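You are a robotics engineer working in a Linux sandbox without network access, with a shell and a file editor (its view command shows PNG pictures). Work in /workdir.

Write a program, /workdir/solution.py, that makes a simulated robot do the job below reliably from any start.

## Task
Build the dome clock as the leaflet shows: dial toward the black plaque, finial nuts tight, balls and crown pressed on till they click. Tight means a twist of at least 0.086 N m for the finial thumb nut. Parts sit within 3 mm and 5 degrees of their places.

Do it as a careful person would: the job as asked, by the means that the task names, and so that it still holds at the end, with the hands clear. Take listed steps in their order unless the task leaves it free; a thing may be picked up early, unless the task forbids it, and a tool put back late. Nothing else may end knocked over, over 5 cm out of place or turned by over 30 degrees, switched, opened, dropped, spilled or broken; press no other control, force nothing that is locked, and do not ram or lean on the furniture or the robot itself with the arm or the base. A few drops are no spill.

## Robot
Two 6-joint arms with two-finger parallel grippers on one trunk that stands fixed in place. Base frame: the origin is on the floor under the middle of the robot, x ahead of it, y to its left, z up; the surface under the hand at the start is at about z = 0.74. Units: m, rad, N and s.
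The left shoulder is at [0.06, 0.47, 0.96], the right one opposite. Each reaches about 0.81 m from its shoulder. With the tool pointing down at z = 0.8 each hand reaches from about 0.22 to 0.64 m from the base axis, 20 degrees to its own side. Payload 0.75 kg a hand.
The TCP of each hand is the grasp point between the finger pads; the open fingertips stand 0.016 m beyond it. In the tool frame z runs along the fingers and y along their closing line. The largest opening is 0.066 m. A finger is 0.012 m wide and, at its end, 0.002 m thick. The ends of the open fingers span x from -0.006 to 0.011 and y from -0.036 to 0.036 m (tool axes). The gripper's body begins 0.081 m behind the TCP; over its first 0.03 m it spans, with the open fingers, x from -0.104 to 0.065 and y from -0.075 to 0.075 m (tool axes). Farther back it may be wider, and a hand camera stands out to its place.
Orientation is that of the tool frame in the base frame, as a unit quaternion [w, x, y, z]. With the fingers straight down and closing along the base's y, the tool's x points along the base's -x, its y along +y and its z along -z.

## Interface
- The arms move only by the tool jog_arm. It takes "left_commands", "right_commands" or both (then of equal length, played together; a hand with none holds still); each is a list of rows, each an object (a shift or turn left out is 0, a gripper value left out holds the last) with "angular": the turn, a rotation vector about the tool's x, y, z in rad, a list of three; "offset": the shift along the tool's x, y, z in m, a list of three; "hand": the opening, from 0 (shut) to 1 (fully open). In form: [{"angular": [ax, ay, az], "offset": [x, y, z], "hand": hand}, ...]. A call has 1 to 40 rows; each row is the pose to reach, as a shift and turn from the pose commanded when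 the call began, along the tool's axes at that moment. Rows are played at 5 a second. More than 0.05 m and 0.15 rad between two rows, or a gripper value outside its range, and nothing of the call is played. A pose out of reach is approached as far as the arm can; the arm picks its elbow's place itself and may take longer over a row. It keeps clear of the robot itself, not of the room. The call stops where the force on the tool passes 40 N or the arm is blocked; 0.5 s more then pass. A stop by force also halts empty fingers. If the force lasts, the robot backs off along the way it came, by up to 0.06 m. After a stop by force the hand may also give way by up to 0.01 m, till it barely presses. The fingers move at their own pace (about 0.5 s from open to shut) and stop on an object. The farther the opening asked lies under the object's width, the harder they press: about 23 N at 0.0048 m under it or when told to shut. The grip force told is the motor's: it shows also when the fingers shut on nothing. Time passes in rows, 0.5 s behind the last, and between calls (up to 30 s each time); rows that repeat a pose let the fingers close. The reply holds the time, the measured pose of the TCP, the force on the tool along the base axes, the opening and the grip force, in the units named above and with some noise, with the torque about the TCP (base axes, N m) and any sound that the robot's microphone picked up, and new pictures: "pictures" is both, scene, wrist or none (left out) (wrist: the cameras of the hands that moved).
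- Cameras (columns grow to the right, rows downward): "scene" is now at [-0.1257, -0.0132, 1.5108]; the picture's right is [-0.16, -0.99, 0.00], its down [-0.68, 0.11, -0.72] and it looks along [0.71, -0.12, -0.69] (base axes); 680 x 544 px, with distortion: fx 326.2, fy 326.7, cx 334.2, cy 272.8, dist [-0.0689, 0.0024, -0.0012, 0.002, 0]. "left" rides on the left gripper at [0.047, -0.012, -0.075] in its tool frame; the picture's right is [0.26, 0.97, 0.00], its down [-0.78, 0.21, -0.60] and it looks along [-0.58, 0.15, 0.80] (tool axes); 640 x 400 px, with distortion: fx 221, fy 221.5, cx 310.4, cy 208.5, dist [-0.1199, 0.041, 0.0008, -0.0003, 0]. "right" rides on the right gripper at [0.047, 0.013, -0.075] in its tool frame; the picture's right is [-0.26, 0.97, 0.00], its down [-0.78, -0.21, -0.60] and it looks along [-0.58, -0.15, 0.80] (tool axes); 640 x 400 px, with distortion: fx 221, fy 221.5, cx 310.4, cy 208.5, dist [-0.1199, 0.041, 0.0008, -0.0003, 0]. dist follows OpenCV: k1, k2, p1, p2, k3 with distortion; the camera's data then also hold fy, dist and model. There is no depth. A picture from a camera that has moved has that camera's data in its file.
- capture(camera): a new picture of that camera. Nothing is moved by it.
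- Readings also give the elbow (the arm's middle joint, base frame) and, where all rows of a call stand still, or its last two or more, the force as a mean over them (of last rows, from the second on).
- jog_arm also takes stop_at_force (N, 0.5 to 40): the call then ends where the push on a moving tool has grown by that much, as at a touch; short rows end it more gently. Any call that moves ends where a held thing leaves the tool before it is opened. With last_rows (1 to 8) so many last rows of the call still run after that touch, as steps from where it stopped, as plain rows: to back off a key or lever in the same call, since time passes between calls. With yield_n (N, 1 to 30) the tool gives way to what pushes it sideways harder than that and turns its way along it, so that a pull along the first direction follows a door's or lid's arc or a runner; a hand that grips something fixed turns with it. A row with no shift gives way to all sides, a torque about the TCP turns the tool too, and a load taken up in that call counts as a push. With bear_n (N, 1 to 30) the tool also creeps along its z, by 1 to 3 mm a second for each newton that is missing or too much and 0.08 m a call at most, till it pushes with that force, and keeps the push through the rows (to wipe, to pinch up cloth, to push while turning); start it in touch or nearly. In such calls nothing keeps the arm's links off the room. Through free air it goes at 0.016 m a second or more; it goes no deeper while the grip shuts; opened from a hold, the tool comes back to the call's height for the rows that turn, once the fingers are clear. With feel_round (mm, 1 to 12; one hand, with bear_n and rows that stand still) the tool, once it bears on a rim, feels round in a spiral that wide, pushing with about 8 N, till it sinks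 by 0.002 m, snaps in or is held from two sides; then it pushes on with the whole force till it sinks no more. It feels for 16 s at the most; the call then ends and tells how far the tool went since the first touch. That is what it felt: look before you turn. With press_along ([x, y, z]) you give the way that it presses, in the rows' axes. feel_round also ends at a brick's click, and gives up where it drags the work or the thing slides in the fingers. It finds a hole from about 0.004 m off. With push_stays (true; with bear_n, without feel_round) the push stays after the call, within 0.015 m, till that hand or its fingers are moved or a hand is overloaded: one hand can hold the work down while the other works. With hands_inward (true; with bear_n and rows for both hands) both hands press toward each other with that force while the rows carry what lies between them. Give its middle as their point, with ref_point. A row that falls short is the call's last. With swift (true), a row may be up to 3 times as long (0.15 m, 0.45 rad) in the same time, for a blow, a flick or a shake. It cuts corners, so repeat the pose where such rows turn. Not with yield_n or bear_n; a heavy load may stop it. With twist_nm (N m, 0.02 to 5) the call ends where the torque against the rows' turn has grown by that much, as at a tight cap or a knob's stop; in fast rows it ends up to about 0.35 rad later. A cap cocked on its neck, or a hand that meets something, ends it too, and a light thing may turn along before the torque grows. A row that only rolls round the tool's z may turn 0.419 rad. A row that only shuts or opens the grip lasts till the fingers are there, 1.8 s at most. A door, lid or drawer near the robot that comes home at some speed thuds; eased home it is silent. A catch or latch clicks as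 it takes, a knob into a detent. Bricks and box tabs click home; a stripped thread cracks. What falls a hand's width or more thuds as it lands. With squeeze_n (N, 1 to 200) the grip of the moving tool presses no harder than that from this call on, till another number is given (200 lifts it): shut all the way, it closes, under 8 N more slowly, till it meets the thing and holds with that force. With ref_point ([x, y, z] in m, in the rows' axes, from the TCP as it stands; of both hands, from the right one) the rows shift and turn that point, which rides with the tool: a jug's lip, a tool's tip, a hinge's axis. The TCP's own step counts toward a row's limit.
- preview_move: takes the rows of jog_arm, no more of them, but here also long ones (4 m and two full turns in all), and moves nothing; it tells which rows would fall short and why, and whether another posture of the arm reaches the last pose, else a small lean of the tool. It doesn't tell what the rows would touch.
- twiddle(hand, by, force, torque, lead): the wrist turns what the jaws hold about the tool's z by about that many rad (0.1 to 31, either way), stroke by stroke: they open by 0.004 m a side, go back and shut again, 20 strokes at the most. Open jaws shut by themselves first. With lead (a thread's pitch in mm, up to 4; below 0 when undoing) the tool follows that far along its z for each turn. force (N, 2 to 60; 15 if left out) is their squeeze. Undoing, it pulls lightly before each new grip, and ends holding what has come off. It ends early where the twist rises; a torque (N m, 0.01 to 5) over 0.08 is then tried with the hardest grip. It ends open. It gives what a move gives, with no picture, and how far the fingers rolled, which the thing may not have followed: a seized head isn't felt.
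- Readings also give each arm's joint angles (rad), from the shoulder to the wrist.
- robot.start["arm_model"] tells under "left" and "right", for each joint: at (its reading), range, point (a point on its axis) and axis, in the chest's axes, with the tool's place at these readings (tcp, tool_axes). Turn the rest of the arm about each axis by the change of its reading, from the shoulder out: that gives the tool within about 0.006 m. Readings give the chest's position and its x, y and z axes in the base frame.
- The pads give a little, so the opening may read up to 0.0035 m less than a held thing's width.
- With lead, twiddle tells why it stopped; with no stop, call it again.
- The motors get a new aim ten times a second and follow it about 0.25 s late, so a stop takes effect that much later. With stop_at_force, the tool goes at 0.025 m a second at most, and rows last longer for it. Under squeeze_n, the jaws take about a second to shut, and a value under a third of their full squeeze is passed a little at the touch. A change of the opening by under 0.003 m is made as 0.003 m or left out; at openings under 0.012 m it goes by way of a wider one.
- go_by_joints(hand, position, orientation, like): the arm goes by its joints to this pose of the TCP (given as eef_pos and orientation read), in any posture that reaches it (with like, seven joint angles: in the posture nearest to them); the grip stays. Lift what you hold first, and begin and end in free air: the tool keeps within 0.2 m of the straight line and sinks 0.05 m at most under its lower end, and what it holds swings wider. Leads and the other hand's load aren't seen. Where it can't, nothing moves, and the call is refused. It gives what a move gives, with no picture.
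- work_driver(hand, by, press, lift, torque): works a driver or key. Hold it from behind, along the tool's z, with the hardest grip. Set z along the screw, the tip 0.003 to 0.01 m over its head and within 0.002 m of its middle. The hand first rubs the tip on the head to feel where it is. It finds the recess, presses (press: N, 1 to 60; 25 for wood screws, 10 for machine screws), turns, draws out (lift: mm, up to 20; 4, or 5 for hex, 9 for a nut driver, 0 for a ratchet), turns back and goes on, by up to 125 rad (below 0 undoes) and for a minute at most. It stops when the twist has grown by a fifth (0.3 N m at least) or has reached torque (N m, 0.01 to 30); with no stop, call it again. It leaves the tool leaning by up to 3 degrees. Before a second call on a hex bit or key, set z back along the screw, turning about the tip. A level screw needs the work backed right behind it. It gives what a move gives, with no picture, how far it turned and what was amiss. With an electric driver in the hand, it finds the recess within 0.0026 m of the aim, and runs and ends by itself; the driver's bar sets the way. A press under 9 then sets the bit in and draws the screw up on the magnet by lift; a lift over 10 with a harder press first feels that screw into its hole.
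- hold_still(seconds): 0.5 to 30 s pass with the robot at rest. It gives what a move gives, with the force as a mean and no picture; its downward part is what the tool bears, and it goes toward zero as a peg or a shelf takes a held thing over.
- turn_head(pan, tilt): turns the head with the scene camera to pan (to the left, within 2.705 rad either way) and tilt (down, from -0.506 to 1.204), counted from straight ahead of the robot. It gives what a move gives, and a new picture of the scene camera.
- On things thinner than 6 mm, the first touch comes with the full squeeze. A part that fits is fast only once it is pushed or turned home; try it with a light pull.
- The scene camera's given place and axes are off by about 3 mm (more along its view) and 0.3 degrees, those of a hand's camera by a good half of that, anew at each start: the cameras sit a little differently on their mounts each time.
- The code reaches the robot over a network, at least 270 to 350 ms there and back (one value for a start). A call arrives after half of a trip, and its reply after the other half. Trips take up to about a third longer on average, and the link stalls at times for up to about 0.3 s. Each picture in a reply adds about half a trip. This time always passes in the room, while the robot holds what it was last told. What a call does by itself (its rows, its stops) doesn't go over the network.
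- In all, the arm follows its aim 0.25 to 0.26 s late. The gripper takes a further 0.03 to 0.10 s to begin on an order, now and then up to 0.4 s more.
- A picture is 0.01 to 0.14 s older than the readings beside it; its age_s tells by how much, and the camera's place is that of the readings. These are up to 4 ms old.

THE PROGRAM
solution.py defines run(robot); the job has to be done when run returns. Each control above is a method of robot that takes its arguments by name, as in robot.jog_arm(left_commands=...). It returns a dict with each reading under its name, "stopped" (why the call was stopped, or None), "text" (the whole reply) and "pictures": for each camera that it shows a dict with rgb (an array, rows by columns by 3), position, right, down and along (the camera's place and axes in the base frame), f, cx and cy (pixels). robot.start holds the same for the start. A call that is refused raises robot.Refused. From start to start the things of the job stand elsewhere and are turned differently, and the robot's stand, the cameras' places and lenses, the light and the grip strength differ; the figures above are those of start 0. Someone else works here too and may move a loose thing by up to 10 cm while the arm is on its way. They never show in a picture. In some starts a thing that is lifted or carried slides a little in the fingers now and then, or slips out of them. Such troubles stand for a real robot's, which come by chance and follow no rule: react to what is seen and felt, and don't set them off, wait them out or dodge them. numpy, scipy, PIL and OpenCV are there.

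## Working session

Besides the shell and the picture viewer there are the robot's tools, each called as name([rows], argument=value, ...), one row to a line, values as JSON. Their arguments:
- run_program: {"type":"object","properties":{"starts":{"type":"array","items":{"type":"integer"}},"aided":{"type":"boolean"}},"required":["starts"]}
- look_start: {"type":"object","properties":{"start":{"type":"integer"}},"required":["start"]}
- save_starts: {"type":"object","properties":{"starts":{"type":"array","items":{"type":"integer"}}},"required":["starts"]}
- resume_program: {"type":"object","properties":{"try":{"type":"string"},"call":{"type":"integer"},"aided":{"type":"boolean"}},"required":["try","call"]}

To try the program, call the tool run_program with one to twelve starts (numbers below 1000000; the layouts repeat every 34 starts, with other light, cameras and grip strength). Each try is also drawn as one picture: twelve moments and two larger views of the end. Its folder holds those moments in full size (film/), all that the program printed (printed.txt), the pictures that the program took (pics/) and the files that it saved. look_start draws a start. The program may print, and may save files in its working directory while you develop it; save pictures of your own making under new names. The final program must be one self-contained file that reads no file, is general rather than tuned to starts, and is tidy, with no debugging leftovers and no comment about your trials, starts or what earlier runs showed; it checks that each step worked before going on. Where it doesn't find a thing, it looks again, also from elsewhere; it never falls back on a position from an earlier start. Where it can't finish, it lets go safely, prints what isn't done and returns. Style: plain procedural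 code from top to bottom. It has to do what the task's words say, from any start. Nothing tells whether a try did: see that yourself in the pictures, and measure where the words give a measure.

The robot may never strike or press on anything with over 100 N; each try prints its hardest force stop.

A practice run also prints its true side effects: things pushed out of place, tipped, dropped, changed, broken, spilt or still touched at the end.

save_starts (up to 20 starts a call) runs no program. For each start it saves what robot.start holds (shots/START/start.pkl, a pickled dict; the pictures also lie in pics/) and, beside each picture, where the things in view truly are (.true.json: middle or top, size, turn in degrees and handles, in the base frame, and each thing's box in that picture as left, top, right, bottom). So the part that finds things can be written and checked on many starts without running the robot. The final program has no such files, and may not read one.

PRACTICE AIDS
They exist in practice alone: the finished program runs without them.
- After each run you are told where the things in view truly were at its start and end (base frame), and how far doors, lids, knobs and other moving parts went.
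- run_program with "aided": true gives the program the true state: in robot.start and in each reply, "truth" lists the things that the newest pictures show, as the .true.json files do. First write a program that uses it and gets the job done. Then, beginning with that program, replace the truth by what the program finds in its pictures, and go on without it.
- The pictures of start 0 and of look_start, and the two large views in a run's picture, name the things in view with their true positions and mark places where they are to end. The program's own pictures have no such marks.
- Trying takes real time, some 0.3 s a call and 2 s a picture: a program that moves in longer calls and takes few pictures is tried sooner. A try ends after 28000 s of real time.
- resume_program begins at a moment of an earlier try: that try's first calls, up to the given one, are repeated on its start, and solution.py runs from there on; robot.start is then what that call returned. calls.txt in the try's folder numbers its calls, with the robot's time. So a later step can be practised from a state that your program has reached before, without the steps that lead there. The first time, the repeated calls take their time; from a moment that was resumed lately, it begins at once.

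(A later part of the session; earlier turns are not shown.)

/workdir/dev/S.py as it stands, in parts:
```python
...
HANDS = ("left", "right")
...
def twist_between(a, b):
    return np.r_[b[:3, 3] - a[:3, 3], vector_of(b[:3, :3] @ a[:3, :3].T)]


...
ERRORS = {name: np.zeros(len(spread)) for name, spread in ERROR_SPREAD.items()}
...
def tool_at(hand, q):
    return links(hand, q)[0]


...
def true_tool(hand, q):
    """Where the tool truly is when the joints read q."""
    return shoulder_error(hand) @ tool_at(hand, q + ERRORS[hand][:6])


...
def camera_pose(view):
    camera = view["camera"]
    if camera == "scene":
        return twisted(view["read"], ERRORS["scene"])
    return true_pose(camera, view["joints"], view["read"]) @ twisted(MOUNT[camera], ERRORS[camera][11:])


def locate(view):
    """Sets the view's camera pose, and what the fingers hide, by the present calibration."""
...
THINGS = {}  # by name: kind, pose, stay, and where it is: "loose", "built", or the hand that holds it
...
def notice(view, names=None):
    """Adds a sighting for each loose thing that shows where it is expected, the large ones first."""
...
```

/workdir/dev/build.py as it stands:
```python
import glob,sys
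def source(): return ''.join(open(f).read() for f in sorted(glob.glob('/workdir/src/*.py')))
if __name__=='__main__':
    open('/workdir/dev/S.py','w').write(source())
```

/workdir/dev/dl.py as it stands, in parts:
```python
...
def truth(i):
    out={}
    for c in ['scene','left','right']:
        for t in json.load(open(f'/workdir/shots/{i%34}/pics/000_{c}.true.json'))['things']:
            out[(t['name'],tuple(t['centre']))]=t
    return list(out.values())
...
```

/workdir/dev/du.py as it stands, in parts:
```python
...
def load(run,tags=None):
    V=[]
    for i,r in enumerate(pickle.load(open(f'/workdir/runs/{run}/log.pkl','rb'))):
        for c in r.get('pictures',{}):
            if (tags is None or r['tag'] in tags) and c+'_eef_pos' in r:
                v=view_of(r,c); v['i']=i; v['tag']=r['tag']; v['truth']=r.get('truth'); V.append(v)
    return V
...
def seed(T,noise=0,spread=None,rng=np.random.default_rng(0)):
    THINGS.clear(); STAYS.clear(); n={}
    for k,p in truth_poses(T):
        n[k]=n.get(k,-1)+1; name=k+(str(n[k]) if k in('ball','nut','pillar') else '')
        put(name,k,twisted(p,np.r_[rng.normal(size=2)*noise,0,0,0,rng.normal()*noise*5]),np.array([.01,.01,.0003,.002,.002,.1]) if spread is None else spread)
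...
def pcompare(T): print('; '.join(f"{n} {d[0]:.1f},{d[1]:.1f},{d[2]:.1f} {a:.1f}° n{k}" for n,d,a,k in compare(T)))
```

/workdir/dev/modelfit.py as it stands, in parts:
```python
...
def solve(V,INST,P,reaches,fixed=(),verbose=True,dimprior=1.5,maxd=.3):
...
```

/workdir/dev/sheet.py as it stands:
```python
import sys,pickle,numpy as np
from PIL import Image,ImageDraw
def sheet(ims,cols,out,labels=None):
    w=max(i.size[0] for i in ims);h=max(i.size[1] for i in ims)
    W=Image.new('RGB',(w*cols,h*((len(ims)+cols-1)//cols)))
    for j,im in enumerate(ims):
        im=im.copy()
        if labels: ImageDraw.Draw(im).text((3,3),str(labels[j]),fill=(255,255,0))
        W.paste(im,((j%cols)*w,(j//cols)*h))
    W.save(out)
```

```bash
cd /workdir; cat > tmp/c1.py <<'E'
import sys,time; sys.path.insert(0,'/workdir/dev')
from du import *
V=load(sys.argv[1]); T=truth(12); seed(T,.005,np.array([.01,.01,.0001,.001,.001,.1]))
for t in THINGS.values():
    if t['kind'] in('platform','pillar'): t['stay']['prior'][2,2]=1e6
order=[k+36*h for k in range(36) for h in (0,1)]
for n,k in enumerate(order):
    v=V[k]; locate(v); seen=notice(v)
    if n in(9,19,71):
        pcompare(T)
        for h in HANDS: print(h,(ERRORS[h]*1e3).round(1))
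for t in THINGS.values():
    c=[]
    for s in t['stay']['sightings']:
        off=twist_between(camera_pose(s)@s['relative'],t['stay']['pose']); e=s['pull']-s['information']@off
        c.append(e@np.linalg.solve(s['information']+np.diag([1e4]*3+[10]*3),e))
    print(t['name'],np.percentile(c,[50,80,100]),end='; ')
print(true_tool('left',np.array([1.009,.545,1.894,-.017,.691,.049]))[:3,3]*1e3-tool_at('left',np.array([1.009,.545,1.894,-.017,.691,.049]))[:3,3]*1e3)
E
python3 tmp/c1.py 005_start12;python3 tmp/c1.py 005_start46
```

```text
base 3.0,-0.7,0.2 -0.8° n8; pendulum 2.0,1.2,-0.1 0.9° n7; pillar0 1.8,1.0,-0.1 0.0° n4; pillar1 1.3,-0.2,0.7 0.0° n5; platform 1.8,0.7,-0.1 0.5° n10; movement 2.7,-1.1,-0.0 -0.8° n3; dome 2.1,5.2,0.0 0.0° n0; ball0 1.2,0.9,0.0 0.0° n5; ball1 3.0,-1.0,-0.0 0.0° n4; ball2 1.8,0.9,0.0 0.0° n3; ball3 2.3,1.2,0.0 0.0° n4; nut0 3.1,-0.4,-0.0 0.7° n2; nut1 3.0,-0.5,-0.0 2.3° n4; crown 2.8,-2.0,-0.0 3.3° n2; board 1.8,0.4,0.0 0.5° n9; block 2.6,-1.0,-0.0 0.1° n4
left [  6.3   3.2  -4.6 -26.6 -13.3  26.3  -2.   -1.6  -0.2   3.4  -0.4  -0.9   0.    0.1   1.1  -4.4  -0.1]
right [  0.4 -13.    6.9  -0.7 -38.1  57.1  -3.5   0.5  -1.3   8.7   8.8   0.9  -1.7   0.1  -0.8   2.    0.6]
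base 3.0,0.2,0.2 -0.5° n16; pendulum 2.2,1.4,-0.1 0.8° n11; pillar0 2.3,1.5,-0.4 0.0° n10; pillar1 1.9,0.8,-0.1 0.0° n11; platform 2.3,1.2,-0.4 0.4° n16; movement 2.6,-0.8,-0.1 -0.7° n7; dome -7.5,-3.3,-0.0 0.0° n1; ball0 1.6,1.6,0.0 0.0° n8; ball1 3.0,0.2,-0.0 0.0° n6; ball2 2.2,1.7,0.0 0.0° n5; ball3 2.7,1.5,0.0 0.0° n7; nut0 2.4,0.4,-0.0 0.9° n2; nut1 2.6,-0.2,-0.0 2.4° n6; crown 2.8,-1.3,-0.0 3.1° n2; board 2.1,1.2,0.0 0.4° n16; block 2.2,-0.8,-0.0 0.0° n8
left [  6.4   2.3  -0.7 -25.9 -18.4  24.9  -1.6  -0.7   0.3   4.2   0.2  -1.3  -0.2  -0.5  -0.   -3.5   0. ]
right [  1.2 -16.   16.8  -1.  -49.8  60.3  -2.6  -0.4   3.    0.7  12.6   0.    0.3  -0.9   1.   -2.2   0.1]
base 2.7,0.2,0.5 -0.5° n51; pendulum 2.4,1.1,-0.2 0.6° n44; pillar0 2.6,1.5,-0.4 0.0° n30; pillar1 2.1,0.8,-0.1 0.0° n31; platform 2.5,0.9,-0.6 0.3° n44; movement 2.8,-0.4,-0.2 -0.1° n29; dome -3.2,-1.5,-0.0 0.0° n2; ball0 2.1,1.4,0.0 0.0° n25; ball1 2.6,0.7,-0.1 0.0° n31; ball2 2.7,1.5,0.0 0.0° n17; ball3 2.9,1.0,0.0 0.0° n31; nut0 2.0,-0.2,-0.1 0.9° n21; nut1 2.5,-0.3,-0.1 1.2° n26; crown 2.5,-0.5,-0.1 0.9° n19; board 2.2,1.2,0.0 0.3° n55; block 2.4,-0.2,0.1 -0.0° n28
left [  6.9   1.8   1.  -25.4 -19.2  23.2  -1.4  -0.6   1.    3.2  -1.1  -1.6  -0.3   0.6  -1.1  -3.2  -0.2]
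right [  1.9 -13.3   2.2  -2.2 -34.4  61.6  -3.8  -0.8  -0.    0.4  12.5  -0.6   0.1  -1.3   1.   -3.8   0.2]
base [ 3.94  7.06 30.64]; pendulum [ 2.2   3.42 32.74]; pillar0 [1.16 2.31 8.06]; pillar1 [ 1.37  2.85 35.32]; platform [ 2.58  6.06 33.46]; movement [ 2.61  3.52 10.85]; dome [3.12 3.73 4.14]; ball0 [ 0.68  3.46 10.38]; ball1 [ 1.18  2.33 27.85]; ball2 [ 0.7   2.95 10.13]; ball3 [0.81 1.47 3.56]; nut0 [1.15 2.02 3.36]; nut1 [1.44 2.45 9.95]; crown [ 1.38  2.57 10.36]; board [ 1.92  4.97 31.16]; block [ 2.15  4.8  13.66]; [ 0.82 -2.43 -0.64]
base 2.7,0.0,0.1 -0.6° n8; pendulum 1.7,2.4,-0.0 1.1° n5; pillar0 2.0,2.5,-1.2 0.0° n6; pillar1 1.5,1.8,0.1 0.0° n4; platform 1.7,2.0,-0.5 0.5° n10; movement 2.4,-1.0,-0.0 0.1° n4; dome 2.1,5.2,0.0 0.0° n0; ball0 1.2,2.6,-0.0 0.0° n3; ball1 2.1,0.3,-0.0 0.0° n4; ball2 1.9,2.7,0.0 0.0° n3; ball3 2.2,2.5,-0.0 0.0° n4; nut0 1.6,-0.4,-0.0 1.9° n3; nut1 2.7,-0.4,0.0 0.2° n3; crown 2.1,-1.2,-0.0 1.3° n4; board 1.6,2.0,0.0 0.4° n8; block 1.8,-1.4,0.0 -0.3° n1
left [  6.   -1.   -4.  -27.7 -13.   22.9  -1.9  -0.2   1.3   1.8   3.4   0.4   0.9  -0.9   1.8  -3.4  -0.2]
right [  4.5 -14.4   2.1  -2.4 -30.7  61.7  -2.9  -3.1  -0.2   5.8  17.1  -1.6  -0.3   0.1   0.7   1.8   0.3]
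base 2.5,0.6,0.2 -0.5° n16; pendulum 1.5,2.4,-0.1 1.1° n10; pillar0 1.8,2.5,-1.2 0.0° n10; pillar1 1.5,1.9,-0.3 0.0° n8; platform 1.8,2.0,-0.7 0.4° n15; movement 2.4,-0.8,-0.1 -0.1° n7; dome -9.7,-2.9,-0.0 0.0° n1; ball0 0.9,2.6,0.0 0.0° n6; ball1 2.1,0.7,-0.1 0.0° n6; ball2 1.7,2.7,0.0 0.0° n5; ball3 1.8,2.4,-0.0 0.0° n8; nut0 1.5,-0.1,-0.0 2.2° n4; nut1 2.5,-0.1,0.0 0.3° n5; crown 1.9,-0.6,-0.0 1.4° n5; board 1.6,2.2,0.0 0.4° n16; block 1.7,-0.2,0.0 -0.4° n1
left [  6.1  -1.8   1.7 -26.9 -19.5  22.8  -2.   -0.3   1.4   3.3   3.1   0.    0.8  -2.    0.8  -2.8  -0.2]
right [  5.  -19.1   8.9  -0.8 -36.3  63.1  -0.7  -2.3   1.4  -0.5  17.9  -0.9   1.9  -0.8   2.1   0.3   0. ]
base 2.4,0.4,0.6 -0.3° n53; pendulum 1.7,1.6,-0.1 0.9° n41; pillar0 1.8,1.8,-0.6 0.0° n31; pillar1 1.4,1.1,-0.1 0.1° n26; platform 1.7,1.3,-0.6 0.4° n44; movement 3.0,-0.2,-0.2 0.2° n30; dome -1.2,0.3,-0.0 0.0° n4; ball0 1.0,1.7,0.0 0.0° n22; ball1 2.3,0.6,-0.1 0.0° n32; ball2 1.7,1.7,-0.0 0.0° n16; ball3 2.0,1.6,0.0 0.0° n32; nut0 2.0,-0.0,-0.1 1.3° n23; nut1 2.6,0.0,0.0 0.8° n26; crown 2.2,-0.8,-0.1 0.7° n22; board 1.6,1.5,0.0 0.4° n55; block 2.5,-0.6,0.1 0.1° n9
left [  5.6   0.3   2.  -26.  -19.9  21.6  -2.   -0.9   1.4   2.5   0.5   0.    0.7  -1.9   0.1  -2.8  -0.2]
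right [  4.  -16.9   2.4  -1.5 -32.6  62.   -2.4  -1.2   1.1  -3.2  14.5   0.    1.4   0.1   1.2  -0.5   0.2]
base [ 4.19  7.27 16.55]; pendulum [ 1.64  3.57 12.48]; pillar0 [ 1.32  2.62 16.27]; pillar1 [1.21 2.56 4.72]; platform [   2.54    4.55 7111.08]; movement [2.04 3.49 9.44]; dome [4.24 5.3  6.41]; ball0 [0.64 1.22 2.79]; ball1 [1.06 1.79 6.24]; ball2 [0.62 1.19 2.64]; ball3 [0.87 1.18 2.19]; nut0 [0.77 1.67 6.17]; nut1 [1.19 2.47 6.32]; crown [1.21 1.63 3.09]; board [1.35 2.65 7.36]; block [1.33 2.62 6.53]; [ 0.34 -2.59  0.07]
```

```bash
cd /workdir && ls -la . src dev runs && wc -l src/*.py
```

```text
.:
total 44
drwxr-xr-x  9 agent agent 4096 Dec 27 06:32 .
drwxr-xr-x 22 root  root  4096 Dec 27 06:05 ..
drwxr-xr-x  3 agent agent 4096 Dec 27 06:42 dev
drwxr-xr-x  2 agent agent 4096 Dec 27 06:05 pics
drwxr-xr-x  9 agent agent 4096 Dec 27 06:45 runs
drwxr-xr-x 36 agent agent 4096 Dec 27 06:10 shots
-rw-r--r--  1 agent agent  448 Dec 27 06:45 solution.py
drwxr-xr-x  2 agent agent 4096 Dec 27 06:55 src
drwxr-xr-x  3 agent agent 4096 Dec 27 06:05 start0
drwxr-xr-x  2 agent agent 4096 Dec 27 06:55 tmp

dev:
total 112
drwxr-xr-x 3 agent agent  4096 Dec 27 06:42 .
drwxr-xr-x 9 agent agent  4096 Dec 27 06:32 ..
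-rw-r--r-- 1 agent agent 46469 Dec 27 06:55 S.py
drwxr-xr-x 2 agent agent  4096 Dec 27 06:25 __pycache__
-rw-r--r-- 1 agent agent   184 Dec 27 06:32 build.py
-rw-r--r-- 1 agent agent   868 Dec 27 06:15 cam.py
-rw-r--r-- 1 agent agent  2671 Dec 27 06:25 dl.py
-rw-r--r-- 1 agent agent  4992 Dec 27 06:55 du.py
-rw-r--r-- 1 agent agent  1678 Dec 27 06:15 kin.py
-rw-r--r-- 1 agent agent  5234 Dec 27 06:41 modelfit.py
-rw-r--r-- 1 agent agent  4569 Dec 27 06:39 models.py
-rw-r--r-- 1 agent agent  4944 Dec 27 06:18 sfm.py
-rw-r--r-- 1 agent agent   419 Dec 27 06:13 sheet.py

runs:
total 36
drwxr-xr-x 9 agent agent 4096 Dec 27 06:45 .
drwxr-xr-x 9 agent agent 4096 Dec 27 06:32 ..
drwxr-xr-x 4 agent agent 4096 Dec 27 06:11 003_start12
drwxr-xr-x 4 agent agent 4096 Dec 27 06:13 004_start12
drwxr-xr-x 4 agent agent 4096 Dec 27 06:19 005_start12
drwxr-xr-x 4 agent agent 4096 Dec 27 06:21 005_start46
drwxr-xr-x 4 agent agent 4096 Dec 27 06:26 006_start12
drwxr-xr-x 4 agent agent 4096 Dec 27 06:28 007_start1
drwxr-xr-x 4 agent agent 4096 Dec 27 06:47 008_start12

src:
total 68
drwxr-xr-x 2 agent agent  4096 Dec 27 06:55 .
drwxr-xr-x 9 agent agent  4096 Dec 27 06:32 ..
-rw-r--r-- 1 agent agent  6082 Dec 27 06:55 a_geometry.py
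-rw-r--r-- 1 agent agent  3797 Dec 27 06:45 b_arm.py
-rw-r--r-- 1 agent agent  5398 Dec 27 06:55 c_parts.py
-rw-r--r-- 1 agent agent 12668 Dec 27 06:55 d_vision.py
-rw-r--r-- 1 agent agent  7678 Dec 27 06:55 e_world.py
-rw-r--r-- 1 agent agent  4969 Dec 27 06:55 f_motion.py
-rw-r--r-- 1 agent agent  5877 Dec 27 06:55 g_planning.py
  180 src/a_geometry.py
   85 src/b_arm.py
   87 src/c_parts.py
  228 src/d_vision.py
  161 src/e_world.py
  117 src/f_motion.py
  127 src/g_planning.py
  985 total
```

```bash
cd /workdir && cat src/a_geometry.py src/b_arm.py src/c_parts.py
```

```text
"""Builds the dome clock: base, pendulum, balls, pillars, platform, nuts, movement, crown, dome."""
import cv2
import numpy as np
from scipy import ndimage
from scipy.spatial import ConvexHull
from scipy.spatial.transform import Rotation

TABLE = 0.74
MM = 0.001
DEG = np.pi / 180
UP = np.array([0.0, 0.0, 1.0])
HANDS = ("left", "right")

# ---------------------------------------------------------------- poses


def rot_x(a):
    c, s = np.cos(a), np.sin(a)
    return np.array([[1, 0, 0], [0, c, -s], [0, s, c]])


def rot_y(a):
    c, s = np.cos(a), np.sin(a)
    return np.array([[c, 0, s], [0, 1, 0], [-s, 0, c]])


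def rot_z(a):
    c, s = np.cos(a), np.sin(a)
    return np.array([[c, -s, 0], [s, c, 0], [0, 0, 1]])


def rot_of(vector):
    return cv2.Rodrigues(np.array(vector, float))[0]


def vector_of(rot):
    return Rotation.from_matrix(rot).as_rotvec()


def unit(v):
    return v / np.maximum(np.linalg.norm(v, axis=-1, keepdims=True), 1e-12)


def norm(v):
    return float(np.linalg.norm(v))


def wrap(angle, period=2 * np.pi):
    return (angle + period / 2) % period - period / 2


def rot_between(a, b):
    """The shortest turn that takes direction a to direction b."""
    axis = np.cross(a, b)
    if norm(axis) < 1e-9:
        return np.eye(3) if a @ b > 0 else rot_of(np.pi * unit(np.cross(a, [0.6, 0.48, 0.64])))
    return rot_of(unit(axis) * np.arctan2(norm(axis), a @ b))


def pose_of(position=(0, 0, 0), rot=None):
    pose = np.eye(4)
    pose[:3, 3] = position
    if rot is not None:
        pose[:3, :3] = rot
    return pose


def inverse(pose):
    return pose_of(-pose[:3, :3].T @ pose[:3, 3], pose[:3, :3].T)


def carry(pose, points):
    return np.asarray(points, float) @ pose[:3, :3].T + pose[:3, 3]


def shifted(pose, shift):
    return pose_of(pose[:3, 3] + shift, pose[:3, :3])


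def twisted(pose, twist):
    """The pose shifted by twist[:3] and turned about its own origin by twist[3:], in base axes."""
    return pose_of(pose[:3, 3] + twist[:3], rot_of(twist[3:]) @ pose[:3, :3])


def twist_between(a, b):
    return np.r_[b[:3, 3] - a[:3, 3], vector_of(b[:3, :3] @ a[:3, :3].T)]


def between(a, b, share):
    return twisted(a, twist_between(a, b) * share)


def spun(pose, angle):
    return pose @ pose_of(rot=rot_z(angle))


def yaw_of(pose):
    return float(np.arctan2(pose[1, 0], pose[0, 0]))


def tilt_of(pose):
    return float(np.arccos(np.clip(pose[2, 2], -1, 1)))


def gap(a, b):
    """The level distance between two poses."""
    return norm(a[:2, 3] - b[:2, 3])


# ---------------------------------------------------------------- bodies made of convex pieces (sizes in mm)


def turned_piece(profile, at=(0, 0), sides=24):
    """Corners of a convex lathe shape; the profile lists (radius, height)."""
    a = np.arange(sides) * 2 * np.pi / sides
    grow = 2 / (1 + np.cos(np.pi / sides))
    return MM * np.vstack([np.c_[at[0] + grow * r * np.cos(a), at[1] + grow * r * np.sin(a), np.full(sides, z)]
                           for r, z in profile])


def box_piece(xs, ys, zs):
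    return MM * np.array([[x, y, z] for x in xs for y in ys for z in zs], float)


def block_of(cloud):
    """A convex piece for clearance checks: its corners and the planes of its faces and of its bounding box."""
    hull = ConvexHull(cloud)
    box = np.c_[np.r_[np.eye(3), -np.eye(3)], np.r_[-cloud.max(0), cloud.min(0)]]
    planes = np.vstack([hull.equations, box])
    return {"corners": cloud[hull.vertices], "planes": planes[np.unique(np.round(planes[:, :3] * 4), axis=0, return_index=True)[1]]}


def body_of(*pieces):
    """Edges of the pieces, each with the normals of its two faces."""
    ends, normals, owner, corners = [], [], [], []
    for number, cloud in enumerate(pieces):
        hull = ConvexHull(cloud)
        face = np.repeat(np.arange(len(hull.simplices)), 3)
        other = hull.neighbors.ravel()
        pair = np.stack([np.roll(hull.simplices, -1, 1).ravel(), np.roll(hull.simplices, -2, 1).ravel()], 1)
        both = np.stack([hull.equations[face, :3], hull.equations[other, :3]], 1)
        keep = (face < other) & ((both[:, 0] * both[:, 1]).sum(1) < 1 - 1e-7)
        ends.append(cloud[pair[keep]])
        normals.append(both[keep])
        owner.append(np.full(keep.sum(), number))
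        corners.append(cloud[hull.vertices])
    every = np.vstack(corners)
    middle = (every.min(0) + every.max(0)) / 2
    return {"ends": np.vstack(ends), "normals": np.vstack(normals), "owner": np.concatenate(owner),
            "corners": corners, "middle": middle, "radius": float(np.linalg.norm(every - middle, axis=1).max())}


def sight_planes(body, eye):
    """The edges that outline each piece as seen from the eye, and the planes through them and the eye."""
    facing = np.einsum("ekj,ej->ek", body["normals"], eye - body["ends"][:, 0]) > 0
    rim = facing[:, 0] != facing[:, 1]
    ends, owner = body["ends"][rim], body["owner"][rim]
    planes = unit(np.cross(ends[:, 0] - eye, ends[:, 1] - eye))
    inner = np.array([c.mean(0) for c in body["corners"]])[owner]
    planes *= -np.sign((planes * (inner - eye)).sum(1))[:, None]
    return ends, planes, owner


def angle_outside(rays, planes, owner):
    """For each ray and piece, the angle by which the ray misses the piece (below 0: it hits)."""
    return np.maximum.reduceat(rays @ planes.T, np.flatnonzero(np.diff(owner, prepend=-1)), axis=1)


def outline(body, eye, step, margin):
    """Points along the body's outline, 'step' rad apart, with the edge's direction and the way out."""
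    ends, planes, owner = sight_planes(body, eye)
    length = np.linalg.norm(unit(ends[:, 1] - eye) - unit(ends[:, 0] - eye), axis=1)
    total = np.cumsum(length)
    at = np.arange(step / 2, total[-1], step)
    edge = np.searchsorted(total, at)
    along = ends[edge, 1] - ends[edge, 0]
    points = ends[edge, 1] - along * ((total[edge] - at) / length[edge])[:, None]
    free = angle_outside(unit(points - eye) + planes[edge] * margin, planes, owner).min(1) > 0.7 * margin
    return points[free], unit(along[free]), planes[edge][free]


# ---------------------------------------------------------------- the arms' kinematics

SHOULDER = {"left": np.array([0.06, 0.47, 0.96]), "right": np.array([0.06, -0.47, 0.96])}
MIRROR = {"left": -1.0, "right": 1.0}
UPPER_ARM = np.array([0.06, 0.0, 0.3])
FOREARM = 0.3
HAND_LENGTH = 0.2
JOINT_LOW = np.array([-3.054, -1.815, 0.035, -3.054, -1.832, -3.054])
JOINT_HIGH = np.array([3.054, 1.221, 3.106, 3.054, 2.199, 3.054])
MOUNT = {"left": pose_of([0.0469, -0.0127, -0.0748], rot_of([-0.5436, -0.4188, 1.2633])),
         "right": pose_of([0.0471, 0.0121, -0.0755], rot_of([-0.4476, -0.5821, 1.7585]))}

# What calibration finds for an arm: six joint offsets, the shoulder's shift (3) and lean (2), and the
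# camera's shift and turn on its mount (6). For the scene camera: its shift and turn.
ARM_SPREAD = np.array([0.009] * 3 + [0.05] * 3 + [0.004] * 3 + [0.008] * 2 + [0.002] * 3 + [0.0035] * 3)
ERROR_SPREAD = {"left": ARM_SPREAD, "right": ARM_SPREAD, "scene": np.array([0.004] * 3 + [0.006] * 3)}
ERRORS = {name: np.zeros(len(spread)) for name, spread in ERROR_SPREAD.items()}


def links(hand, q):
    """The tool's pose, and a point and the axis of each joint."""
    s, shoulder = MIRROR[hand], SHOULDER[hand]
    waist = rot_z(s * q[0])
    upper = waist @ rot_y(q[1])
    fore = upper @ rot_y(q[2])
    rolled = fore @ rot_z(s * q[3])
    tool = rolled @ rot_y(q[4]) @ rot_z(s * q[5])
    elbow = shoulder + upper @ UPPER_ARM
    wrist = elbow + FOREARM * fore[:, 2]
    return (pose_of(wrist + HAND_LENGTH * tool[:, 2], tool),
            np.array([shoulder, shoulder, elbow, wrist, wrist, wrist]),
            np.array([s * UP, waist[:, 1], waist[:, 1], s * fore[:, 2], rolled[:, 1], s * tool[:, 2]]))


def tool_at(hand, q):
    return links(hand, q)[0]


def joints_for(hand, pose, near=None):
    """Joint angles (elbow up) for a tool pose, or None; of the two wrist postures the one nearer to 'near'."""
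    s = MIRROR[hand]
    w = pose[:3, 3] - HAND_LENGTH * pose[:3, 2] - SHOULDER[hand]
    upper = norm(UPPER_ARM)
    cosine = (w @ w - upper ** 2 - FOREARM ** 2) / (2 * upper * FOREARM)
    if abs(cosine) > 1:
        return None
    bend, crook, heading = np.arccos(cosine), np.arctan2(UPPER_ARM[0], UPPER_ARM[2]), np.arctan2(w[1], w[0])
    lift = np.arctan2(np.hypot(w[0], w[1]), w[2]) - np.arctan2(FOREARM * np.sin(bend), upper + FOREARM * cosine) - crook
    m = (rot_z(heading) @ rot_y(lift + bend + crook)).T @ pose[:3, :3]
    q = np.array([s * heading, lift, bend + crook, s * np.arctan2(m[1, 2], m[0, 2]),
                  np.arccos(np.clip(m[2, 2], -1, 1)), s * np.arctan2(m[2, 1], -m[2, 0])])
    flipped = np.r_[q[:3], wrap(q[3] + np.pi), -q[4], wrap(q[5] + np.pi)]
    roll = 0.0 if near is None else near[3]
    return q if abs(q[3] - roll) <= abs(flipped[3] - roll) else flipped


def read_joints(reply, hand):
    return np.array(reply[hand + "_joint angles"])[[0, 1, 3, 4, 5, 6]]


def read_pose(reply, hand):
    w, x, y, z = reply[hand + "_orientation"]
    return pose_of(reply[hand + "_eef_pos"], Rotation.from_quat([x, y, z, w]).as_matrix())


def shoulder_error(hand):
    shoulder = pose_of(SHOULDER[hand])
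    return twisted(shoulder, np.r_[ERRORS[hand][6:11], 0]) @ inverse(shoulder)


def true_tool(hand, q):
    """Where the tool truly is when the joints read q."""
    return shoulder_error(hand) @ tool_at(hand, q + ERRORS[hand][:6])


def true_pose(hand, q, read):
    """The same, with the finer digits of the pose that was read."""
    return true_tool(hand, q) @ inverse(tool_at(hand, q)) @ read


def true_joints(hand, pose, near=None):
    """The joint readings at which the tool truly has that pose, or None."""
    q = joints_for(hand, inverse(shoulder_error(hand)) @ pose, near)
    return None if q is None else q - ERRORS[hand][:6]


# ---------------------------------------------------------------- the parts (origin: the middle of the underside)

ROD = 49.0
ROD_TOP = 113.0
DECK = 27.0
SOCKET_TOP = 39.5
PIN_CIRCLE = 25.0


def finger_pieces(side):
    tip = [[x, side * y, 16] for x in (0, 9.5) for y in (-0.5, 2.5)]
    root = [[x, side * y, z] for x, z in ((-22, -56), (15, -42)) for y in (6, 27)]
    bulge = [[x, side * y, z] for x, z in ((16, -38), (28, -47), (28, -57), (22, -62), (-20, -62)) for y in (6.5, 27.5)]
    return [MM * np.array(tip + root, float), MM * np.array(bulge, float),
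            box_piece((-14, 19), (side * 7, side * 27), (-82, -58))]


def pendulum_pieces():
    pieces = [turned_piece([(3.6, 0), (3.6, 14)], sides=12), turned_piece([(8, 14), (8, 19), (3.2, 22.5)], sides=16),
              turned_piece([(3.1, 22), (3.1, 46)], sides=12), turned_piece([(5.5, 46), (5.5, 64)], sides=16)]
    arm = [box_piece((0, PIN_CIRCLE), (-3.3, 3.3), (14.3, 17.3)), turned_piece([(6, 14), (6, 17.3)], (PIN_CIRCLE, 0), 16),
           turned_piece([(1.9, 17), (1.9, 24)], (PIN_CIRCLE, 0), 8)]
    return pieces + [piece @ rot_z((45 + 90 * k) * DEG).T for k in range(4) for piece in arm]


def pair_of_pins(radius, low, high, spacing):
    return [turned_piece([(radius, low), (radius, high)], (side * spacing, 0), 12) for side in (-1, 1)]


def skin_of(pieces):
    """Points all over the pieces' faces, closer together on small pieces."""
    clouds = []
    for cloud in pieces:
        spacing = np.clip(np.ptp(cloud, axis=0).min() / 8, 0.002, 0.007)
        spacing = max(spacing, np.sort(np.ptp(cloud, axis=0))[1] / 30)
        points = []
        for triangle in cloud[ConvexHull(cloud).simplices]:
            count = int(np.linalg.norm(triangle - np.roll(triangle, 1, 0), axis=1).max() / spacing) + 1
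            a, b = np.triu_indices(count + 1)
            points.append(np.c_[a, b - a, count - b] / count @ triangle)
        points = np.vstack(points)
        clouds.append(points[np.unique(np.round(points / spacing), axis=0, return_index=True)[1]])
    return np.vstack(clouds)


def kind_of(features, hidden=(), turns=0):
    """A kind of thing: the bodies whose edges show (with their colour), further solid pieces, and its symmetry."""
    pieces = [piece for body, _ in features for piece in body] + list(hidden)
    return {"features": [(body_of(*body), stuff) for body, stuff in features], "solid": body_of(*pieces),
            "skin": skin_of(pieces), "hull": block_of(np.vstack(pieces)), "turns": turns}


DISC = [turned_piece([(77, 0), (77, 12.5), (72, 19.5)], sides=64), turned_piece([(62, 19), (62, 25), (60, DECK)], sides=64)]
PLAQUE = box_piece((-19.5, 19.5), (-78.7, -74), (2, 13))
DIAL = turned_piece([(31, 14), (31, 18.4)], sides=48) @ rot_x(90 * DEG).T + [0, 0, 35.5 * MM]
KINDS = {
    "base": kind_of([(DISC, "brass"), (pair_of_pins(2, ROD_TOP - 14, ROD_TOP, ROD), "pale")],
                    [PLAQUE, turned_piece([(8.7, DECK), (8.7, SOCKET_TOP)])] + pair_of_pins(2, DECK, ROD_TOP, ROD), turns=1),
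    "pendulum": kind_of([(pendulum_pieces(), "brass")], turns=4),
    "ball": kind_of([([turned_piece([(10.3 * np.cos(a), 8.4 + 10.3 * np.sin(a)) for a in np.linspace(-0.95, 1.45, 12)])],
                      "brass")]),
    "pillar": kind_of([([turned_piece([(6.7, 0), (6.7, 70)]), turned_piece([(8.5, 0), (8.5, 4.5)]),
                         turned_piece([(8.5, 65.5), (8.5, 70)])], "brass")]),
    "platform": kind_of([([box_piece((-58, 58), (-14.3, 14.3), (0, 3))], "brass"), (pair_of_pins(2.5, 3, 13, 14), "pale")],
                        turns=2),
    "nut": kind_of([([turned_piece([(8, 0), (8, 13.5), (4, 16.3)]),
                      turned_piece([(4, 16.3), (5.2, 19.3), (5.2, 20.6), (1, 28)], sides=16)], "brass")]),
    "movement": kind_of([([box_piece((-24, 24), (-14, 14), (0, 60.5)), DIAL, turned_piece([(7.2, 60), (7.2, 72)])], "brass")],
                        turns=1),
    "crown": kind_of([([turned_piece([(2.5, 0), (2.5, 9)], sides=12), turned_piece([(5.6, 8.6), (5.6, 9.6), (3.8, 11.4)], sides=16),
                        turned_piece([(3.8, 11.4), (8.4, 15.3), (8.4, 24.7), (2.3, 26.8)]),
                        turned_piece([(2.3, 26.8), (2.9, 30.5), (0.4, 34)], sides=12)], "brass")]),
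    "dome": kind_of([([turned_piece([(12, 209), (12, 220), (10, 222)]), turned_piece([(6.5, 201), (6.5, 209)]),
                       turned_piece([(14, 198), (14, 199.5), (7, 203)])], "brass")],
                    [turned_piece([(67, 0)] + [(67 * np.cos(a), 132 + 67 * np.sin(a)) for a in np.linspace(0, 1.4, 7)])]),
    "board": kind_of([([box_piece((-115, 115), (-85, 85), (0, 8))], "wood")],
                     [box_piece((x - 4, x + 4), (33, 82), (8, 20)) for x in (-85, -15)]
                     + [turned_piece([(2, 8), (2, 15)], (x, -60), 8) for x in (-85, -28, 28)]
                     + [turned_piece([(11, 8), (11, 22)], (59, 33), 12)], turns=1),
    "block": kind_of([([box_piece((-25, 25), (-25, 25), (0, 18.6))], "wood")], turns=4),
}
FINGER = {side: body_of(*finger_pieces(side)) for side in (-1, 1)}
PALM = [block_of(box_piece((-34, 30), (-76, 76), (-112, -81))), block_of(box_piece((0, 66), (-38, 38), (-125, -69))),
        block_of(box_piece((-105, 0), (-45, 45), (-165, -81))), block_of(box_piece((-45, 45), (-55, 55), (-230, -110)))]
FINGER_BLOCKS = {side: [block_of(piece) for piece in finger_pieces(side)] for side in (-1, 1)}
```

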